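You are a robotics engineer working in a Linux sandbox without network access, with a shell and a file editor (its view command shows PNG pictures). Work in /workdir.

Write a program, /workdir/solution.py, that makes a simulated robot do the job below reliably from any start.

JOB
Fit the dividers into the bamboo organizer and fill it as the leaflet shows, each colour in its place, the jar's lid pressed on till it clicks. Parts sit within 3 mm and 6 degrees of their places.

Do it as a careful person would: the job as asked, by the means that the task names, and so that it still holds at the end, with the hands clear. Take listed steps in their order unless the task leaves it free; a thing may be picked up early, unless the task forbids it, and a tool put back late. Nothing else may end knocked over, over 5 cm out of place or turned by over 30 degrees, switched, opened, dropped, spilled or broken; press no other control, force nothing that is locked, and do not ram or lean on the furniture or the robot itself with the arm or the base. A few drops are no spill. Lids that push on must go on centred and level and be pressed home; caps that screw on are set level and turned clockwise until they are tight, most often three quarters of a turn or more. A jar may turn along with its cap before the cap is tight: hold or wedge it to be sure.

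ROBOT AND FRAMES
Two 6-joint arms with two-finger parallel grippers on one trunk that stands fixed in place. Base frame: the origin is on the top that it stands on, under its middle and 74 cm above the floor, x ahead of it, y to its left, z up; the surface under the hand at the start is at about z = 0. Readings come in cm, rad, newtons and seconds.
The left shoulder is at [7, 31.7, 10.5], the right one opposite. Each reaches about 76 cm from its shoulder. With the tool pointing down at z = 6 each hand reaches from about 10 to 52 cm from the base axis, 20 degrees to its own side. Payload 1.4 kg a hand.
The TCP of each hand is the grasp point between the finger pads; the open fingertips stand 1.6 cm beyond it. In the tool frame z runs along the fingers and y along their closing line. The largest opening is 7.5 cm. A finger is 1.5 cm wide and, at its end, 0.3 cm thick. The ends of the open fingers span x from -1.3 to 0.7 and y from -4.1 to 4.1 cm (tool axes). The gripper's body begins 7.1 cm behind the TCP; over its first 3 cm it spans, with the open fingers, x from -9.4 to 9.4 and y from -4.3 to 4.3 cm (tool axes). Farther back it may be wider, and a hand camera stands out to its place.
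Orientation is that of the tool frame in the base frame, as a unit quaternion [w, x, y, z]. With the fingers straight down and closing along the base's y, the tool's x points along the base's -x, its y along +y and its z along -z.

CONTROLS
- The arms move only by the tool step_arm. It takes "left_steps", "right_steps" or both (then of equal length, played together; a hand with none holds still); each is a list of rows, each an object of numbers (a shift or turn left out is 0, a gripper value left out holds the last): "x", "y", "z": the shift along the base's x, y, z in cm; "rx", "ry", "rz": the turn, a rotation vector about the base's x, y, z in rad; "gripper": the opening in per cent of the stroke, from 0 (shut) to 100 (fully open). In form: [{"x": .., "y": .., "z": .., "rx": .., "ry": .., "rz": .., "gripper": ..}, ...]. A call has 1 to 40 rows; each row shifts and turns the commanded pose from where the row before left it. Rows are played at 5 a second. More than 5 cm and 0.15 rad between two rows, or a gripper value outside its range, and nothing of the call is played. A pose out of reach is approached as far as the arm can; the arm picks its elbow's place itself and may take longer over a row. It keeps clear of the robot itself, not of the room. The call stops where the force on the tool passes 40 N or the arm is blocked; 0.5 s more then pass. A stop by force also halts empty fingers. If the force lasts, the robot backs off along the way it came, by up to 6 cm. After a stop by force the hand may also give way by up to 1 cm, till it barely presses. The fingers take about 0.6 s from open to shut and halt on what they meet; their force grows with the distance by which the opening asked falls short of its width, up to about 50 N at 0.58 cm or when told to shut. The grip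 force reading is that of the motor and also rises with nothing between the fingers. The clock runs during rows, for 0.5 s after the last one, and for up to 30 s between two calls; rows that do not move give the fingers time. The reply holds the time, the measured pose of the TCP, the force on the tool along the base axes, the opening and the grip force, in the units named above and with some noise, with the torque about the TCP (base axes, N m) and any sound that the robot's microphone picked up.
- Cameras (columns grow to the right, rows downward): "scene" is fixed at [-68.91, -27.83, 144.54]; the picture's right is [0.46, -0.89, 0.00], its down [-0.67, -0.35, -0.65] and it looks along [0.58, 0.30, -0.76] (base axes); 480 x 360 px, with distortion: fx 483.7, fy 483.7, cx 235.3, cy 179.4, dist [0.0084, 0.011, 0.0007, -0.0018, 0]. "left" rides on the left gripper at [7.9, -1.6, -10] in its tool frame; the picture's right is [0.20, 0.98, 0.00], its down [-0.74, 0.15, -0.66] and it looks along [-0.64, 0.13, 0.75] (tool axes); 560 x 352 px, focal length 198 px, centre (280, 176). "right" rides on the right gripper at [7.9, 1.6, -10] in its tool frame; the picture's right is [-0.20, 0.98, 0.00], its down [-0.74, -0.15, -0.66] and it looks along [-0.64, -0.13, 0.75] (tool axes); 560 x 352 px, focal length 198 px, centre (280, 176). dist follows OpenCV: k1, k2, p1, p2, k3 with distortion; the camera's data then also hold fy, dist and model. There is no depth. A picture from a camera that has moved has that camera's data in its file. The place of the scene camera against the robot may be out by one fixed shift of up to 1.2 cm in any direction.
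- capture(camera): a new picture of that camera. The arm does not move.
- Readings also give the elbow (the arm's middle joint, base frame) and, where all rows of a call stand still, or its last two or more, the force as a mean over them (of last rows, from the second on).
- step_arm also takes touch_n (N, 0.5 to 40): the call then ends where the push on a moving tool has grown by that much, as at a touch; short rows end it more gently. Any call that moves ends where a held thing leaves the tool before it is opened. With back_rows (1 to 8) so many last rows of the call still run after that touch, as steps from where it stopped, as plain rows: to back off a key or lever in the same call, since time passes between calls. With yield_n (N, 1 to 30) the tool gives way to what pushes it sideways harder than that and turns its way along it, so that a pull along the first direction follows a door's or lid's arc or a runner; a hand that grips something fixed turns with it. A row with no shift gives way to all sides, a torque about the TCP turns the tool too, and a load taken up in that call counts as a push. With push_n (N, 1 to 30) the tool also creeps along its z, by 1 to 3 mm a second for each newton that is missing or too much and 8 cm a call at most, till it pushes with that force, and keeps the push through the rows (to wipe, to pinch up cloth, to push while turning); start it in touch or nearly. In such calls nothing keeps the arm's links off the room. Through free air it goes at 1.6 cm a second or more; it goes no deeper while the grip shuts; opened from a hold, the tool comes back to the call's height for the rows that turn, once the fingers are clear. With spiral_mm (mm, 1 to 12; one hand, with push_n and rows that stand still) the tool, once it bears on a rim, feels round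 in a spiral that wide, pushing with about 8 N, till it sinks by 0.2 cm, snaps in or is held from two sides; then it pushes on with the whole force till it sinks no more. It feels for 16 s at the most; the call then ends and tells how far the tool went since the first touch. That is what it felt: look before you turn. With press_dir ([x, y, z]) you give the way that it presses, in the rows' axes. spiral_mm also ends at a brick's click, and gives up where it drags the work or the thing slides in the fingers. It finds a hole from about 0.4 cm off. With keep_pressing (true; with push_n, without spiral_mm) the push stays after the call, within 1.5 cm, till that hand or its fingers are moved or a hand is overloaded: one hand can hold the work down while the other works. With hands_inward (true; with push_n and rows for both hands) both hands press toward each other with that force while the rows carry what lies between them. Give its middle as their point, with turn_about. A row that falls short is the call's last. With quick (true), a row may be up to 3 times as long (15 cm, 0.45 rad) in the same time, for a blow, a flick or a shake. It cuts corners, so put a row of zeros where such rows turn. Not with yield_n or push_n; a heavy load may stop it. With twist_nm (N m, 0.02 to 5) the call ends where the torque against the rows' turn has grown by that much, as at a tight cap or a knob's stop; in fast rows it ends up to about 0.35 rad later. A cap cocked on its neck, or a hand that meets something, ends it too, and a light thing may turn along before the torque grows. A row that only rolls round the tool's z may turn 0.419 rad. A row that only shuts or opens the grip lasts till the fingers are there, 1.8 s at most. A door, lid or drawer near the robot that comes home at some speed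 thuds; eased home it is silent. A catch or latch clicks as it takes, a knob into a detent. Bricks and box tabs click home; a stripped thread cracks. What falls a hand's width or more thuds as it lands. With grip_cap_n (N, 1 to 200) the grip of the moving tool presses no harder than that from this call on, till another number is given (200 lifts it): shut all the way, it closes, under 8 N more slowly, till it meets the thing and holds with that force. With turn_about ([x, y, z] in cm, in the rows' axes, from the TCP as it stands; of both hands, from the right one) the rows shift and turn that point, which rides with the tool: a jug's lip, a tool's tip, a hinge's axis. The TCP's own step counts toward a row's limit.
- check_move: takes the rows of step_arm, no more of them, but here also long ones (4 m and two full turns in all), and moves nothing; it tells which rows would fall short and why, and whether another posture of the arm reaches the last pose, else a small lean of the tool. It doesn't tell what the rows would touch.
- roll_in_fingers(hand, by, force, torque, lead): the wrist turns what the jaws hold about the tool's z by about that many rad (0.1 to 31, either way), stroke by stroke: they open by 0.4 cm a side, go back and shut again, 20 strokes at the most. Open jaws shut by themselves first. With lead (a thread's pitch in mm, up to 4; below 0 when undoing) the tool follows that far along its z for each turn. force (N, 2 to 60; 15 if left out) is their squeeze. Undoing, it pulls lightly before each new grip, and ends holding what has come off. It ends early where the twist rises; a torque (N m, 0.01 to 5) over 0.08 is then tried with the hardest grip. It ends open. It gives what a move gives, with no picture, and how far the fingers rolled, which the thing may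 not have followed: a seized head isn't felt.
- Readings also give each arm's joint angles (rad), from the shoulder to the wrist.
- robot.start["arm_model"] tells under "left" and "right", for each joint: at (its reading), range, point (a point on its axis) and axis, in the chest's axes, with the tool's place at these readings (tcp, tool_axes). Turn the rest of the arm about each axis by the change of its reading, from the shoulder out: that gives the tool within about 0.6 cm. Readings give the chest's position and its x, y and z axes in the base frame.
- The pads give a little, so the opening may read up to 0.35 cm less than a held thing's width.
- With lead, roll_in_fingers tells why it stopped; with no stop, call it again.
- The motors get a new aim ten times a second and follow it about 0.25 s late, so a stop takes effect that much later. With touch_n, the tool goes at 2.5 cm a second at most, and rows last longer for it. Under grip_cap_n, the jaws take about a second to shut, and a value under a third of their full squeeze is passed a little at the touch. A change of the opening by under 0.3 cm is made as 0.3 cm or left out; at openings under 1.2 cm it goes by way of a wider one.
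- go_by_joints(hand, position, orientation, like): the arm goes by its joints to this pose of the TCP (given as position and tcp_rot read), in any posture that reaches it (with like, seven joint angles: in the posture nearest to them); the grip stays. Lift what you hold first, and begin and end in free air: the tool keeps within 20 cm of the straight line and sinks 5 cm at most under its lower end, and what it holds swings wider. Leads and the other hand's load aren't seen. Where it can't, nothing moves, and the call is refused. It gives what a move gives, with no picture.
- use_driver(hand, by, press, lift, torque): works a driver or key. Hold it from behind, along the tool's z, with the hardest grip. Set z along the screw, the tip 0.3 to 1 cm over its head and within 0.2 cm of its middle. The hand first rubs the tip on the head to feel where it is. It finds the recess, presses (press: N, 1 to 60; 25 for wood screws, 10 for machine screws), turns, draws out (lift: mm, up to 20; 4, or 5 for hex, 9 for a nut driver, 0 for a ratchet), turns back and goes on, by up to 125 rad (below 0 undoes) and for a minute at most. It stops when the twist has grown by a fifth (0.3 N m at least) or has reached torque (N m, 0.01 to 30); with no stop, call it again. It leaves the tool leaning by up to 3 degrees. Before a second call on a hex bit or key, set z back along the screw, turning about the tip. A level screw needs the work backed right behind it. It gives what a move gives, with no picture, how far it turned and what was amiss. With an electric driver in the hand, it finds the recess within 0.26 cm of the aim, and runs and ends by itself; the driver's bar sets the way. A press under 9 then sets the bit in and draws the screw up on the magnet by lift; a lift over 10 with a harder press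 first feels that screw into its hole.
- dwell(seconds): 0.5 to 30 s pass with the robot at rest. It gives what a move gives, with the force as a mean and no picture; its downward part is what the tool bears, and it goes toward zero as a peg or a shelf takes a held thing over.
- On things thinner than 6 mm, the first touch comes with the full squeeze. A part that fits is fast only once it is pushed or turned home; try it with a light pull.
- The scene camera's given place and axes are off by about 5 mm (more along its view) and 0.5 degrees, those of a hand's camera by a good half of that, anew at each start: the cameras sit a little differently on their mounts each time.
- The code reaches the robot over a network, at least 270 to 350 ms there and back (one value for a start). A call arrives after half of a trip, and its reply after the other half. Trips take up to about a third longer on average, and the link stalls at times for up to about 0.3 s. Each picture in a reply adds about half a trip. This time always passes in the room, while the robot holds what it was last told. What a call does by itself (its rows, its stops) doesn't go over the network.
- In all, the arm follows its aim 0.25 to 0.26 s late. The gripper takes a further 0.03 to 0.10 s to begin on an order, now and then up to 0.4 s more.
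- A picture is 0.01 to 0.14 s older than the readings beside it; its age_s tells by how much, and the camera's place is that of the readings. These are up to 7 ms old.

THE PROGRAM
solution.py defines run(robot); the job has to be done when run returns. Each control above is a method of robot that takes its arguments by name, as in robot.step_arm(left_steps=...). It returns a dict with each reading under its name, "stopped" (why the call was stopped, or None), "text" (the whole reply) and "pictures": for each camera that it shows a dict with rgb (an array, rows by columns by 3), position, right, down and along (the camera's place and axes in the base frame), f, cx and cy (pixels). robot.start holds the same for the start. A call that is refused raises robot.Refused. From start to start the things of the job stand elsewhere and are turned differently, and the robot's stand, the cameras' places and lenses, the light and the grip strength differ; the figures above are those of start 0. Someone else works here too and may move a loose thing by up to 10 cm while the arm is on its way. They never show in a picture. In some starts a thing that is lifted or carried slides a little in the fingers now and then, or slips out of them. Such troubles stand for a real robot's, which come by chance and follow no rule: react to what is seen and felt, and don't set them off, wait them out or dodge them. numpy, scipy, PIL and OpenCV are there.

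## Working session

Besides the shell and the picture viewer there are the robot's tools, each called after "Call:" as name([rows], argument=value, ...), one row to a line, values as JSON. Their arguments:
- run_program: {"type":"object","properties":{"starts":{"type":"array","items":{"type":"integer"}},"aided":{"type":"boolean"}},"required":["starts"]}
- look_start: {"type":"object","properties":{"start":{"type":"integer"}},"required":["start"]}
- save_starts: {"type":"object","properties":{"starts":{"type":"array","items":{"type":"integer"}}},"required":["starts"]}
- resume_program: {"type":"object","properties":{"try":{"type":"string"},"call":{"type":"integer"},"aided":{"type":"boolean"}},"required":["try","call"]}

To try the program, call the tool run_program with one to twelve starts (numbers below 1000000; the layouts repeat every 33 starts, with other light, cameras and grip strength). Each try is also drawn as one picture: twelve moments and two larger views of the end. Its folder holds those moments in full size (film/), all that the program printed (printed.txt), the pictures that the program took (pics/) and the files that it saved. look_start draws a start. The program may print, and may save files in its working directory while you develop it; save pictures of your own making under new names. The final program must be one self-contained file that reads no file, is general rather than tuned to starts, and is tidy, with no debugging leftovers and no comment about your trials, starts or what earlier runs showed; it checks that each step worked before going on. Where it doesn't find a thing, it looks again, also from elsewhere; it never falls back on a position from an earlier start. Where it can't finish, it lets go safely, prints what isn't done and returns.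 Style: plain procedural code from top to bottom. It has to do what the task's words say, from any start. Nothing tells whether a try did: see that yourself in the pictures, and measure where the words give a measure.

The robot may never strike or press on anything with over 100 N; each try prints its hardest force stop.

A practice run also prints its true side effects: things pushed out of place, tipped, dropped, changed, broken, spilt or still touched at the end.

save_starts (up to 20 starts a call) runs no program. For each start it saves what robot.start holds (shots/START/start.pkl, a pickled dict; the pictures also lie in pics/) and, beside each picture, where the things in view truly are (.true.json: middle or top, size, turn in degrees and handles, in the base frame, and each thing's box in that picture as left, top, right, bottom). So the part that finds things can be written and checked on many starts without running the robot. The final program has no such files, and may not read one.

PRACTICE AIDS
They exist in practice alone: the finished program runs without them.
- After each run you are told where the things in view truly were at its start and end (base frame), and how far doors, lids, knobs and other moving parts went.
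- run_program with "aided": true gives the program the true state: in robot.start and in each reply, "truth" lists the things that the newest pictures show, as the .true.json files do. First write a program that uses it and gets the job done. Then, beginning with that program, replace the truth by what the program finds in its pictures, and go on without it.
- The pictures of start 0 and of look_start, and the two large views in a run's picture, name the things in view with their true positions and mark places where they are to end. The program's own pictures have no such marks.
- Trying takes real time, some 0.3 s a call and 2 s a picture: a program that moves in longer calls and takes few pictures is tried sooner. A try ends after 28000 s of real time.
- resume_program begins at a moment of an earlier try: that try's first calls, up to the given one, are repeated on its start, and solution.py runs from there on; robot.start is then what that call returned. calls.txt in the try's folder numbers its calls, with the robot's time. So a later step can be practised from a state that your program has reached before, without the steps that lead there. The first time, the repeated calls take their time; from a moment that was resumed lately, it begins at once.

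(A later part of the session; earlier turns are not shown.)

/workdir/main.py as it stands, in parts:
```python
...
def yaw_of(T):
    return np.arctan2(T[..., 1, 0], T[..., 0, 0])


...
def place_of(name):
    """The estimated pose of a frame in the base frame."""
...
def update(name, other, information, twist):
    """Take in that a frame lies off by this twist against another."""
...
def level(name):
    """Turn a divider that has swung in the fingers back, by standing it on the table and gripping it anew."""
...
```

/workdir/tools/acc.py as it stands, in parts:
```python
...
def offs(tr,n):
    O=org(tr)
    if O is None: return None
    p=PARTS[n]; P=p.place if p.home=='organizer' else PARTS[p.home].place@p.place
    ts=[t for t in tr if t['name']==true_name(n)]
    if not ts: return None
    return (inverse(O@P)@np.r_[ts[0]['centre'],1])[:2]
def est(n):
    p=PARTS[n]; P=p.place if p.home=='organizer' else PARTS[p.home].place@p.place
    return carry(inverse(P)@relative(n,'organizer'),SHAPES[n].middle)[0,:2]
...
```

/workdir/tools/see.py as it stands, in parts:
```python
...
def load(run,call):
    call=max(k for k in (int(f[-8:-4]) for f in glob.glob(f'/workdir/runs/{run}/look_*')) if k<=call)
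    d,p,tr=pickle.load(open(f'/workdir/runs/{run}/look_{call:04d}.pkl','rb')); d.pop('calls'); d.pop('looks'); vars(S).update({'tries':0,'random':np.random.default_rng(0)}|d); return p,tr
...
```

```bash
cd /workdir
cat tools/x_shift.py; sed -n 70,140p src/f_ways.py; cat src/a_math.py | sed -n 1,175p; awk '$1>=920 && $1<=1357' runs/043_start65/log.txt | grep -v -E ' (lower|press|middle|start) ' | cut -c1-150
```

```text
"""offline: plan recovery from a logged state with a fake robot"""
import fake
from fake import *
from see import load
def tr(k,name,a,b):
    if k=='grip': print('   grip',name,'%.1f'%a,b[:3,3],'tool tilt %.0f'%tilt(place_of(name)@b),pol(place_of(name)@b),'part z %.2f'%place_of(name)[2,2],flush=True)
M.TRACE=tr
for a in sys.argv[1:]:
    run,c,name=a.split(':'); load(run,int(c)); S.tried=[]; S.held=None; print(a); t0=time.time()
    S.robot=Fake(dict(left_position=S.reading[:3,3],left_tcp_rot=np.roll(Rotation.from_matrix(S.reading[:3,:3]).as_quat(),1))); S.aim=S.reading
    try: pick_up(name); print('  ok %.0fs'%(time.time()-t0))
    except Trouble as e: print('  ',repr(e),'%.0fs'%(time.time()-t0))
    return np.where(room > 0.05, 6 * np.exp(-room.clip(0) / 0.08), np.inf)


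def crowding(tools, costs, balls, names):
    """The costs with a share added for small gaps. Each cost has its poses in the last axis."""
    costs, usable = costs.copy(), np.isfinite(costs)
    if usable.any():
        gaps = clearance(tools[usable].reshape(-1, 4, 4), balls, names).reshape(usable.sum(), -1).min(1)
        costs[usable] += np.where(gaps > 0.12, 6 * np.exp(-gaps.clip(0) / 0.3), np.inf)
    return costs


def shortest_way(states, weights, free):
    """The shortest free way over the states from the first to the second one, or None."""
    gaps = norm((states[:, None] - states) * weights)
    by_way_of = np.full(gaps.shape, np.inf)
    by_way_of[0, 0], ways = 0, {}
    for _ in range(2500):
        a, b = np.unravel_index((by_way_of + 1.3 * gaps[1]).argmin(), gaps.shape)
        cost, by_way_of[a, b] = by_way_of[a, b], np.inf
        if not np.isfinite(cost):
            break
        if a == b or free(np.linspace(states[a], states[b], int(gaps[a, b] / 1.2) + 2)):
            ways[b] = ways.get(a, []) + [states[b]]
            if b == 1:
                return np.array(ways[b])
            by_way_of[b] = cost + gaps[b] + 2
            by_way_of[:, list(ways)] = np.inf
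    return None


def way_to(goal, detour):
    """Joint readings on a free way for the hand, and what it holds, to this pose, or None.

    Near its ends the way may be as tight as they are. A detour gets away from the robot sooner,
    but may pass closer to things and lean the held part farther.
    """
    target, room = joints_reaching(goal)
    if room < 0.01:
        raise NoWay('a pose is out of reach')
    ends = np.array([place_of('hand'), goal])
    balls, groups = moving_balls(), (obstacles(S.held), ['body zone'])
    end_gaps = [clearance(ends, balls, names) for names in groups]
    margins = ((0.25, 1.1), (0.25, 1.5)) if detour else ((0.3, 1.5), (0.08, 1.5))
    upright = relative(S.held, 'hand')[:3, 2] if S.held else np.zeros(3)
    lowest = (ends[:, 2, :3] @ upright).min() - (0.15 if detour else 0.02)

    def clear(tools):
        fine, distances = tools[:, 2, :3] @ upright > lowest, np.array([apart(end, tools) for end in ends])
        for names, gaps, (growth, most) in zip(groups, end_gaps, margins):
            needed = (gaps[:, None] - 0.1 + growth * distances).min(0)
            fine &= clearance(tools, balls, names) > np.minimum(needed, most)
        return fine

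    states = np.array([S.joints, target])
    if clear(true_tools(np.linspace(*states, int(apart(*ends) / 1.2) + 3))).all() and not detour:
        return states
    blend = S.random.uniform(-0.6, 1.6, (900, 1)).clip(0, 1)
    joints = S.joints + blend * (target - S.joints)
    up, out, aside, swing = S.random.uniform([0, -9, -0.12, -0.1], [11, 3, 0.12, 0.45], (900, 4)).T
    tools, radial = true_tools(joints), pose(yaw=-joints[:, 0])
    places = tools[:, :3, 3] + (radial @ pose(out, 30 * aside, up))[:, :3, 3]
    tools = radial @ pose(pitch=-swing) @ inverse(radial) @ tools
    tools[:, :3, 3] = places
    steps = np.array([1.5, 3, 5])[:, None]
    tools = np.vstack([*ends @ pose(z=-steps), *raised(ends, steps), tools])
    joints, room = joints_reaching(tools)
    reached = room > np.where(np.arange(len(tools)) < 12, 0.01, 0.08)
    joints, tools = joints[reached], tools[reached]
    states = np.vstack([states, joints[clear(tools)][:200]])
    return shortest_way(states, [35, 30, 22, 20, 18, 12], lambda line: clear(true_tools(line)).all())
"""Fit the dividers into the bamboo organizer and fill it as the leaflet shows.

The left arm does the work. Its hand camera measures the things, the held part and the
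arm's own error by fitting shape models to the pictures, and one Kalman filter keeps all
of these estimates. Lengths are in cm, angles in rad, and poses are 4 x 4 matrices.
"""
import re
from contextlib import suppress
from types import SimpleNamespace

import cv2
import numpy as np
from scipy.sparse import csr_matrix
from scipy.sparse.csgraph import dijkstra
from scipy.spatial import ConvexHull
from scipy.spatial.transform import Rotation

DEG = np.pi / 180
S = SimpleNamespace()


class Trouble(Exception):
    """A step did not work."""


class NoWay(Trouble):
    """The arm cannot get to a pose."""


class NoGrip(Trouble):
    """No grip suits a part."""


class NotFound(Trouble):
    """A thing is nowhere to be seen."""


# ---------------------------------------------------------------- poses

def pose(x=0.0, y=0.0, z=0.0, yaw=0.0, pitch=0.0, roll=0.0):
    """Pose from a place and turns about z, y and x. Arrays give a stack of poses."""
    x, y, z, yaw, pitch, roll = np.broadcast_arrays(x, y, z, yaw, pitch, roll)
    ca, sa, cb, sb, cc, sc = (f(a) for a in (yaw, pitch, roll) for f in (np.cos, np.sin))
    zero = np.zeros(x.shape)
    rows = [ca * cb, ca * sb * sc - sa * cc, ca * sb * cc + sa * sc, x,
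            sa * cb, sa * sb * sc + ca * cc, sa * sb * cc - ca * sc, y,
            -sb, cb * sc, cb * cc, z, zero, zero, zero, zero + 1]
    return np.stack(rows, -1).reshape(x.shape + (4, 4))


def tool_pose(x, y, z, heading, tilt):
    """Tool pointing down, its fingertips swung out along the heading by the tilt."""
    return pose(x, y, z, heading, np.pi - tilt)


def inverse(T):
    return np.linalg.inv(T)


def carry(T, points):
    """Points given in the frame T, expressed in the frame that T is given in."""
    return points @ np.swapaxes(T[..., :3, :3], -1, -2) + T[..., None, :3, 3]


def from_twist(twist):
    T = np.eye(4)
    T[:3, :3] = cv2.Rodrigues(np.array(twist[3:], float))[0]
    T[:3, 3] = twist[:3]
    return T


def to_twist(T):
    return np.r_[T[:3, 3], Rotation.from_matrix(T[:3, :3]).as_rotvec()]


def adjoint(T):
    """Matrix that takes a twist from the frame T to the frame that T is given in."""
    R = T[:3, :3]
    return np.block([[R, np.cross(T[:3, 3], R.T).T], [np.zeros((3, 3)), R]])


def difference(start, goal):
    """Shift and turn, both along the base axes, that lead from one pose to another."""
    turn = Rotation.from_matrix(goal[:3, :3] @ start[:3, :3].T).as_rotvec()
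    return np.r_[goal[:3, 3] - start[:3, 3], turn]


def shifted(T, step):
    """The pose after a shift and a turn along the base axes."""
    moved = from_twist(step) @ T
    moved[:3, 3] = T[:3, 3] + step[:3]
    return moved


def raised(T, height):
    return pose(z=height) @ T


def apart(start, goals):
    """How far a pose is from others, a turn counting as the way of a point 12 cm out."""
    return norm(goals[..., :3, 3] - start[:3, 3]) + 8.5 * norm(norm(goals[..., :3, :3] - start[:3, :3]))


def yaw_of(T):
    return np.arctan2(T[..., 1, 0], T[..., 0, 0])


def wrap(angle):
    return (angle + np.pi) % (2 * np.pi) - np.pi


def norm(vectors):
    return np.linalg.norm(vectors, axis=-1)


def unit(vectors):
    return vectors / (norm(vectors)[..., None] + 1e-12)


def combinations(*choices):
    """Every combination of the choices, as one flat array for each of them."""
    return [grid.ravel() for grid in np.meshgrid(*choices, indexing='ij')]


# ---------------------------------------------------------------- the left arm

ARM_BASE = np.array([6.0, 30.0])
SHOULDER_OUT, SHOULDER_UP = 2.0, 10.5
UPPER_ARM, FOREARM, WRIST_LINK, ELBOW_BEND = 26.4, 25.22, 7.37, 0.2404
WRIST_IN_TOOL = np.array([-4.4, 0.0, -16.66, 1.0])
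JOINT_RANGE = np.array([[-2.58, 3.01], [-1.53, 2.05], [0.42, 3.05],
                        [-1.535, 1.535], [0.04, 3.1], [-2.059, 2.059]])


def links_of(joints):
    """Frames on the six joints and of the tool, for one or many sets of joint angles."""
    q = np.moveaxis(joints, -1, 0)
    base = pose(*ARM_BASE, SHOULDER_UP, -q[0])
    shoulder = base @ pose(SHOULDER_OUT, pitch=q[1])
    elbow = shoulder @ pose(z=UPPER_ARM, pitch=q[2] - ELBOW_BEND)
    bend = elbow @ pose(z=FOREARM, pitch=q[3] + ELBOW_BEND)
    wrist = bend @ pose(z=WRIST_LINK, roll=np.pi / 2 - q[4])
    roll = wrist @ pose(yaw=-q[5])
    return base, shoulder, elbow, bend, wrist, roll, roll @ pose(*-WRIST_IN_TOOL[:3])


def joints_for(tools):
    """Joint angles for tool poses. For a pose out of reach the elbow is straight."""
    wrist = tools @ WRIST_IN_TOOL
    out = wrist[..., :2] - ARM_BASE
    azimuth = np.arctan2(out[..., 1], out[..., 0])
    M = pose(yaw=-azimuth) @ tools
    pitch = np.arctan2(M[..., 0, 2], M[..., 2, 2]) % (2 * np.pi)
    r = norm(out) - SHOULDER_OUT - WRIST_LINK * np.sin(pitch)
    z = wrist[..., 2] - SHOULDER_UP - WRIST_LINK * np.cos(pitch)
    cosine = (r * r + z * z - UPPER_ARM ** 2 - FOREARM ** 2) / (2 * UPPER_ARM * FOREARM)
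    fold = np.arccos(np.clip(cosine, -1, 1))
    lift = np.arctan2(r, z) - np.arctan2(FOREARM * np.sin(fold), UPPER_ARM + FOREARM * np.cos(fold))
    joints = np.stack([-azimuth, lift, fold + ELBOW_BEND, pitch - lift - fold - ELBOW_BEND,
                       np.pi / 2 + np.arcsin(np.clip(M[..., 1, 2], -1, 1)),
                       -np.arctan2(M[..., 1, 0], M[..., 1, 1])], -1)
    return joints


def room_of(joints):
    """How far the joints stay inside their ranges. For the elbow, 1 cm of reach counts as 0.1."""
    room = np.minimum(joints - JOINT_RANGE[:, 0], JOINT_RANGE[:, 1] - joints)
    spare_reach = 6.45 * np.square((joints[..., 2] - ELBOW_BEND).clip(0)) - 0.21
    return np.minimum(room.min(-1), spare_reach / 10)


def joint_screws(joints):
    """The twist in the base frame that a turn of each joint gives the tool."""
    screws = [adjoint(link)[:, axis] for link, axis in zip(links_of(joints), (5, 4, 4, 4, 3, 5))]
    return np.array(screws).T * [-1, 1, 1, 1, -1, -1]
 920 SITS stand [ 0.02  0.06  0.02  0.07  0.   -0.09] 
 920 RESULT stand True
 920 SNAP stand
 921 SITS pink lipstick [ 0.04  0.02  0.   -0.01  0.   -0.  ] 
 921 RESULT pink lipstick True
 921 SNAP pink_lipstick
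 922 weak lid 0.57 len 21
 922 SITS orange lipstick [ 0.    0.03  0.    0.    0.01 -0.  ] 
 922 RESULT orange lipstick True
 922 SNAP orange_lipstick
 923 SITS purple lipstick [-0.16  0.01  0.    0.01  0.01 -0.  ] 
 923 RESULT purple lipstick True
 923 SNAP purple_lipstick
 924 grip jar cost 1.7 [-0.1   0.17  6.09] tilt 8
 928 TRUE moved cotton swab jar [13.4 -4.7  3.5] -> [  5.7 -11.1   3.5] tilt 0
 928 weak jar 0.02 len 138
 928 FOUND jar [13.4  -4.67 -0.  ] -> [  5.63 -10.84   0.  ]
 929 check row 9 (row 9: the arm would meet the robot's body; short by 0.3 cm and 0.0 rad; no
 930 check row 9 (row 9: the arm would meet the robot's body; short by 0.3 cm and 0.0 rad; no
 931 check row 9 (row 9: the arm would meet the robot's body; short by 0.3 cm and 0.0 rad; no
 932 check row 9 (row 9: the arm would meet the robot's body; short by 0.3 cm and 0.0 rad; no
 933 check row 9 (row 9: the arm would meet the robot's body; short by 0.3 cm and 0.0 rad; no
 933 TROUBLE jar there is no free way at ['pick_up', 'grasp', 'reach_for', 'travel']
 936 grip jar cost 3.9 [-0.1  -0.03  6.03] tilt 0
 937 TROUBLE jar there is no free way at ['pick_up', 'grasp', 'reach_for', 'travel']
 940 grip jar cost 4.4 [0.05 0.01 6.14] tilt -12
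 941 TROUBLE jar there is no free way at ['pick_up', 'grasp', 'reach_for', 'travel']
 944 grip jar cost 5.3 [0.04 0.02 6.14] tilt -12
 945 TROUBLE jar there is no free way at ['pick_up', 'grasp', 'reach_for', 'travel']
 948 grip jar cost 6.2 [0.19 0.05 6.19] tilt -24
 959 closed jar 4.88 29.6
 976 over jar [ 0.01  0.04  4.35  0.05 -0.05 -0.  ] None
 999 SITS jar [ 0.17 -0.11 -0.01 -0.01  0.06 -0.  ] 
 999 RESULT jar True
 999 SNAP jar
1000 grip lid cost 7.5 [0.   0.2  1.81] tilt 8
1016 closed lid 5.07 29.6
1029 over lid [-0.01 -0.06  1.11  0.06 -0.07  0.  ] None
1041 SOUND snap
1050 SITS lid [ 0.06 -0.04  0.12  0.23 -0.2   0.  ] 
1050 RESULT lid True
1050 SNAP lid
1057 SITS jar [ 0.22 -0.11 -0.01 -0.01  0.05 -0.  ] 
1057 SITS jar [ 0.22 -0.11 -0.01 -0.01  0.05 -0.  ] 
1058 grip jar cost 0.9 [ 0.28 -0.07  8.03] tilt 16
1071 closed jar 5.09 25.6
1090 SITS jar [ 0.26  0.05 -0.01 -0.04  0.08  0.  ] 
1090 SITS jar [ 0.26  0.05 -0.01 -0.04  0.08  0.  ] 
1091 grip jar cost 1.0 [ 0.14 -0.25  8.03] tilt 16
1106 closed jar 5.07 29.5
1123 SITS jar [ 0.24 -0.09 -0.02 -0.02  0.07  0.  ] 
1123 SITS jar [ 0.24 -0.09 -0.02 -0.02  0.07  0.  ] 
1124 grip jar cost 1.0 [ 0.2  -0.2   8.03] tilt 16
1138 closed jar 5.09 26.8
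1159 SITS jar [ 0.25  0.02 -0.01 -0.03  0.08 -0.  ] 
1159 SITS jar [ 0.25  0.02 -0.01 -0.03  0.08 -0.  ] 
1160 grip jar cost 1.0 [ 0.29 -0.    8.03] tilt 16
1173 closed jar 5.09 29.7
1190 SITS jar [ 0.26  0.16 -0.01 -0.09  0.08  0.  ] 
1190 SITS jar [ 0.26  0.16 -0.01 -0.09  0.08  0.  ] 
1191 grip jar cost 1.0 [0.28 0.07 8.03] tilt 16
1202 closed jar 5.07 29.7
1208 weak rack 0.40 len 15
1223 SITS jar [ 0.26  0.24 -0.02 -0.1   0.08  0.  ] 
1223 SITS jar [ 0.26  0.24 -0.02 -0.1   0.08  0.  ] 
1224 grip jar cost 1.0 [ 0.25 -0.14  8.03] tilt 16
1237 closed jar 5.07 29.3
1254 SITS jar [ 0.25 -0.01 -0.01 -0.02  0.08 -0.  ] 
1254 SITS jar [ 0.25 -0.01 -0.01 -0.02  0.08 -0.  ] 
1255 grip jar cost 1.1 [ 0.07 -0.28  8.03] tilt 16
1269 closed jar 5.07 29.7
1290 SITS jar [ 0.22 -0.17 -0.02  0.01  0.08  0.  ] 
1290 SITS jar [ 0.22 -0.17 -0.02  0.01  0.08  0.  ] 
1291 grip jar cost 1.1 [0.25 0.14 8.03] tilt 16
1304 closed jar 5.07 25.8
1320 SITS jar [ 0.25  0.14 -0.01 -0.08  0.08  0.  ] 
1320 SITS jar [ 0.25  0.14 -0.01 -0.08  0.08  0.  ] 
1321 grip jar cost 1.1 [0.2  0.2  8.03] tilt 16
1332 closed jar 5.09 25.8
1349 SITS jar [ 0.11  0.26 -0.02 -0.1   0.08  0.  ] 
1349 SITS jar [ 0.11  0.26 -0.02 -0.1   0.08  0.  ] 
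1349 RESULT jar True
1349 SNAP jar
1355 SITS red polish [ 0.1  -0.04 -0.01 -0.02  0.06  0.  ] 
1355 SITS teal polish [ 0.06 -0.07 -0.   -0.06  0.03  0.  ] 
1355 SITS yellow polish [ 0.14  0.04 -0.01  0.01  0.05  0.  ] 
1355 SITS blue polish [-0.03  0.09  0.    0.    0.    0.  ] 
1355 SITS stand [ 0.03  0.05  0.03 -0.05  0.   -0.07] 
1355 SITS pink lipstick [ 0.06  0.02  0.   -0.    0.01 -0.  ] 
1355 SITS orange lipstick [-0.    0.03 -0.   -0.    0.01  0.  ] 
1355 SITS purple lipstick [-0.15  0.01  0.    0.    0.    0.  ] 
1355 SITS jar [ 0.11  0.2  -0.02 -0.07  0.12  0.  ] 
1355 SITS lid [ 0.01 -0.04  0.1   0.86  0.37  0.  ] 
1357 FINAL jar:0.21/-0.0/0 lid:0.21/0.0/0
```

```bash
cd /workdir; awk '$1>=976 && $1<=1225' runs/043_start65/log.txt | grep -E ' (middle|SITS|closed|grip) ' | cut -c1-150; cd tools; export OMP_NUM_THREADS=1; cat > /tmp/j.py <<'E'
import sys; sys.path.insert(0,'/workdir/tools')
from acc import *
d='/workdir/runs/043_start65'
for f in sorted(glob.glob(d+'/look_*')):
    c=int(f[-8:-4])
    if 970<c<1130:
        s,p,tr=pickle.load(open(f,'rb')); vars(S).update(s); o=[t for t in tr if t['name']=='bamboo organizer'][0]
        print(c,S.held,'true',offs(tr,'jar'),'est before',est('jar'),'org true',o['centre'][:2],o['yaw'],'est',place_of('organizer')[:2,3],'%.1f'%(yaw_of(place_of('organizer'))/DEG))
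E
python3 /tmp/j.py
```

```text
 987 middle jar [ 0.07 -0.22] [-0.3, 0.6, -0.1]
 988 middle jar [-0.09  0.14] [-0.3, 1.3, -0.9]
 989 middle jar [-0.07  0.09] [0.6, -0.1, -0.9]
 990 middle jar [ 0.02 -0.01] [1.0, -0.2, -0.9]
 999 SITS jar [ 0.17 -0.11 -0.01 -0.01  0.06 -0.  ] 
1000 grip lid cost 7.5 [0.   0.2  1.81] tilt 8
1016 closed lid 5.07 29.6
1043 middle lid [ 0.12 -0.13] [-0.4, -0.4, -0.7]
1044 middle lid [-0.07  0.09] [-0.7, 0.2, -1.3]
1045 middle lid [-0.07  0.04] [0.7, -0.1, -1.1]
1046 middle lid [-0.07  0.04] [0.6, 0.1, -0.1]
1047 middle lid [ 0.   -0.02] [1.2, 0.6, 3.6]
1050 SITS lid [ 0.06 -0.04  0.12  0.23 -0.2   0.  ] 
1057 SITS jar [ 0.22 -0.11 -0.01 -0.01  0.05 -0.  ] 
1057 SITS jar [ 0.22 -0.11 -0.01 -0.01  0.05 -0.  ] 
1058 grip jar cost 0.9 [ 0.28 -0.07  8.03] tilt 16
1071 closed jar 5.09 25.6
1077 middle jar [ 0.06 -0.03] [-0.9, 0.9, -2.1]
1078 middle jar [-0.07  0.03] [-0.7, 0.0, -1.1]
1079 middle jar [-0.05  0.03] [0.7, -0.6, -0.7]
1080 middle jar [-0.05  0.03] [0.2, -0.2, -0.4]
1081 middle jar [-0.    0.02] [0.2, -1.0, 0.6]
1090 SITS jar [ 0.26  0.05 -0.01 -0.04  0.08  0.  ] 
1090 SITS jar [ 0.26  0.05 -0.01 -0.04  0.08  0.  ] 
1091 grip jar cost 1.0 [ 0.14 -0.25  8.03] tilt 16
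1106 closed jar 5.07 29.5
1111 middle jar [0.09 0.  ] [-1.3, 2.0, -1.7]
1112 middle jar [-0.07  0.1 ] [-1.3, -0.3, -1.1]
1113 middle jar [-0.09  0.07] [0.2, 0.2, -1.0]
1114 middle jar [-0.05 -0.  ] [0.7, -0.1, 0.5]
1123 SITS jar [ 0.24 -0.09 -0.02 -0.02  0.07  0.  ] 
1123 SITS jar [ 0.24 -0.09 -0.02 -0.02  0.07  0.  ] 
1124 grip jar cost 1.0 [ 0.2  -0.2   8.03] tilt 16
1138 closed jar 5.09 26.8
1144 middle jar [0.06 0.01] [0.6, 0.2, -1.0]
1145 middle jar [-0.11  0.1 ] [-0.4, -0.1, -1.8]
1146 middle jar [-0.11  0.06] [1.0, -0.9, -0.5]
1147 middle jar [-0.13  0.01] [0.9, -0.5, -1.0]
1148 middle jar [-0.13  0.05] [1.9, -0.9, -0.9]
1149 middle jar [-0.12 -0.04] [1.1, -0.7, 0.0]
1159 SITS jar [ 0.25  0.02 -0.01 -0.03  0.08 -0.  ] 
1159 SITS jar [ 0.25  0.02 -0.01 -0.03  0.08 -0.  ] 
1160 grip jar cost 1.0 [ 0.29 -0.    8.03] tilt 16
1173 closed jar 5.09 29.7
1179 middle jar [ 0.04 -0.04] [1.2, 0.0, -0.6]
1180 middle jar [-0.11 -0.04] [-0.4, 0.8, -1.0]
1181 middle jar [-0.04  0.  ] [0.2, -0.4, -1.2]
1190 SITS jar [ 0.26  0.16 -0.01 -0.09  0.08  0.  ] 
1190 SITS jar [ 0.26  0.16 -0.01 -0.09  0.08  0.  ] 
1191 grip jar cost 1.0 [0.28 0.07 8.03] tilt 16
1202 closed jar 5.07 29.7
1208 middle jar [-0.12 -0.03] [0.7, 0.3, -0.2]
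1209 middle jar [-0.1   0.02] [0.9, 0.1, 0.4]
1210 middle jar [ 0.05 -0.07] [0.8, -0.5, -0.4]
1211 middle jar [ 0.05 -0.05] [-1.2, -0.5, -1.4]
1212 middle jar [ 0.05 -0.04] [-0.2, 0.3, -0.4]
1213 middle jar [0.01 0.08] [-1.0, 0.5, -0.9]
1223 SITS jar [ 0.26  0.24 -0.02 -0.1   0.08  0.  ] 
1223 SITS jar [ 0.26  0.24 -0.02 -0.1   0.08  0.  ] 
1224 grip jar cost 1.0 [ 0.25 -0.14  8.03] tilt 16
972 jar true [ 0.26 -0.16] est before [ 0.06 -0.05] org true [37.6, 23.7] 162.0 est [38.12 23.61] 161.2
984 jar true [ 0.19 -0.28] est before [ 0.03 -0.06] org true [37.6, 23.7] 162.0 est [38.12 23.61] 161.2
987 jar true [ 0.16 -0.19] est before [-0.03  0.02] org true [37.6, 23.7] 162.0 est [38.12 23.61] 161.2
993 None true [ 0.16 -0.19] est before [ 0. -0.] org true [37.6, 23.7] 162.0 est [38.12 23.61] 161.2
996 None true [ 0.16 -0.19] est before [ 0.14 -0.14] org true [37.6, 23.7] 162.0 est [38.1  23.57] 161.0
999 None true [ 0.16 -0.19] est before [ 0.11 -0.14] org true [37.6, 23.7] 162.0 est [38.1  23.55] 161.0
1004 None true [ 0.16 -0.19] est before [ 0.18 -0.11] org true [37.6, 23.7] 162.0 est [38.09 23.57] 160.9
1007 None true [ 0.16 -0.19] est before [ 0.18 -0.11] org true [37.6, 23.7] 162.0 est [38.09 23.57] 160.9
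1009 None true [ 0.16 -0.19] est before [ 0.18 -0.11] org true [37.6, 23.7] 162.0 est [38.09 23.57] 160.9
1013 None true [ 0.16 -0.19] est before [ 0.18 -0.11] org true [37.6, 23.7] 162.0 est [38.09 23.57] 160.9
1018 lid true [ 0.16 -0.19] est before [ 0.18 -0.11] org true [37.6, 23.7] 162.0 est [38.09 23.57] 160.9
1021 lid true [ 0.16 -0.19] est before [ 0.18 -0.11] org true [37.6, 23.7] 162.0 est [38.09 23.57] 160.9
1023 lid true [ 0.16 -0.19] est before [ 0.18 -0.12] org true [37.6, 23.7] 162.0 est [38.09 23.57] 160.9
1027 lid true [ 0.16 -0.19] est before [ 0.18 -0.12] org true [37.6, 23.7] 162.0 est [38.09 23.57] 160.9
1031 lid true [ 0.16 -0.19] est before [ 0.18 -0.12] org true [37.6, 23.7] 162.0 est [38.09 23.57] 160.9
1043 lid true [ 0.16 -0.19] est before [ 0.18 -0.12] org true [37.6, 23.7] 162.0 est [38.09 23.57] 160.9
1050 None true [ 0.16 -0.19] est before [ 0.15 -0.08] org true [37.6, 23.7] 162.0 est [38.09 23.57] 160.9
1051 None true [ 0.16 -0.19] est before [ 0.21 -0.13] org true [37.6, 23.7] 162.0 est [38.08 23.63] 161.0
1054 None true [ 0.16 -0.19] est before [ 0.22 -0.14] org true [37.6, 23.7] 162.0 est [38.08 23.63] 161.0
1057 None true [ 0.16 -0.19] est before [ 0.21 -0.11] org true [37.6, 23.7] 162.0 est [38.11 23.6 ] 161.0
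1062 None true [ 0.16 -0.19] est before [ 0.23 -0.11] org true [37.6, 23.7] 162.0 est [38.11 23.59] 161.0
1065 None true [ 0.16 -0.19] est before [ 0.23 -0.1 ] org true [37.6, 23.7] 162.0 est [38.11 23.59] 161.0
1067 None true [ 0.16 -0.19] est before [ 0.23 -0.1 ] org true [37.6, 23.7] 162.0 est [38.13 23.6 ] 161.0
1069 None true [ 0.16 -0.19] est before [ 0.24 -0.09] org true [37.6, 23.7] 162.0 est [38.13 23.61] 161.0
1073 jar true [ 0.16 -0.19] est before [ 0.23 -0.1 ] org true [37.6, 23.7] 162.0 est [38.13 23.61] 161.0
1074 jar true [ 0.16 -0.19] est before [ 0.2  -0.06] org true [37.6, 23.7] 162.0 est [38.13 23.61] 161.0
1077 jar true [ 0.13 -0.09] est before [-0.04  0.03] org true [37.6, 23.7] 162.0 est [38.13 23.61] 161.0
1084 None true [ 0.23 -0.06] est before [-0.  0.] org true [37.6, 23.7] 162.0 est [38.12 23.61] 161.0
1087 None true [ 0.23 -0.06] est before [0.22 0.03] org true [37.6, 23.7] 162.0 est [38.15 23.63] 161.0
1090 None true [ 0.23 -0.06] est before [0.2  0.03] org true [37.6, 23.7] 162.0 est [38.16 23.61] 161.1
1095 None true [ 0.23 -0.06] est before [0.26 0.05] org true [37.6, 23.7] 162.0 est [38.13 23.57] 161.0
1098 None true [ 0.23 -0.06] est before [0.26 0.04] org true [37.6, 23.7] 162.0 est [38.13 23.58] 161.0
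1100 None true [ 0.23 -0.06] est before [0.25 0.03] org true [37.6, 23.7] 162.0 est [38.12 23.58] 161.0
1102 None true [ 0.23 -0.06] est before [0.25 0.02] org true [37.6, 23.7] 162.0 est [38.12 23.58] 161.0
1108 jar true [ 0.13 -0.09] est before [ 0.03 -0.04] org true [37.6, 23.7] 162.0 est [38.12 23.58] 161.0
1109 jar true [ 0.13 -0.09] est before [0.12 0.04] org true [37.6, 23.7] 162.0 est [38.12 23.58] 161.0
1111 jar true [ 0.23 -0.06] est before [-0.01 -0.01] org true [37.6, 23.7] 162.0 est [38.12 23.58] 161.0
1117 None true [ 0.26 -0.16] est before [ 0. -0.] org true [37.6, 23.7] 162.0 est [38.12 23.58] 161.0
1120 None true [ 0.26 -0.16] est before [ 0.19 -0.1 ] org true [37.6, 23.7] 162.0 est [38.12 23.6 ] 161.0
1123 None true [ 0.26 -0.16] est before [ 0.15 -0.09] org true [37.6, 23.7] 162.0 est [38.13 23.58] 161.1
1128 None true [ 0.26 -0.16] est before [ 0.25 -0.08] org true [37.6, 23.7] 162.0 est [38.1  23.57] 161.1
```

```bash
cd /workdir; ls; wc -l src/*.py main.py
```

```text
__pycache__
build.py
main.py
pics
runs
shots
solution.py
src
start0
tools
v
   175 src/a_math.py
   160 src/b_shapes.py
   159 src/c_filter.py
   261 src/d_vision.py
   328 src/e_seeing.py
   140 src/f_ways.py
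   142 src/g_moves.py
   192 src/h_grips.py
   273 src/i_put.py
   240 src/j_drag.py
   293 src/k_fallen.py
    53 src/y_survey.py
   179 src/z_run.py
  2595 main.py
  5190 total
```

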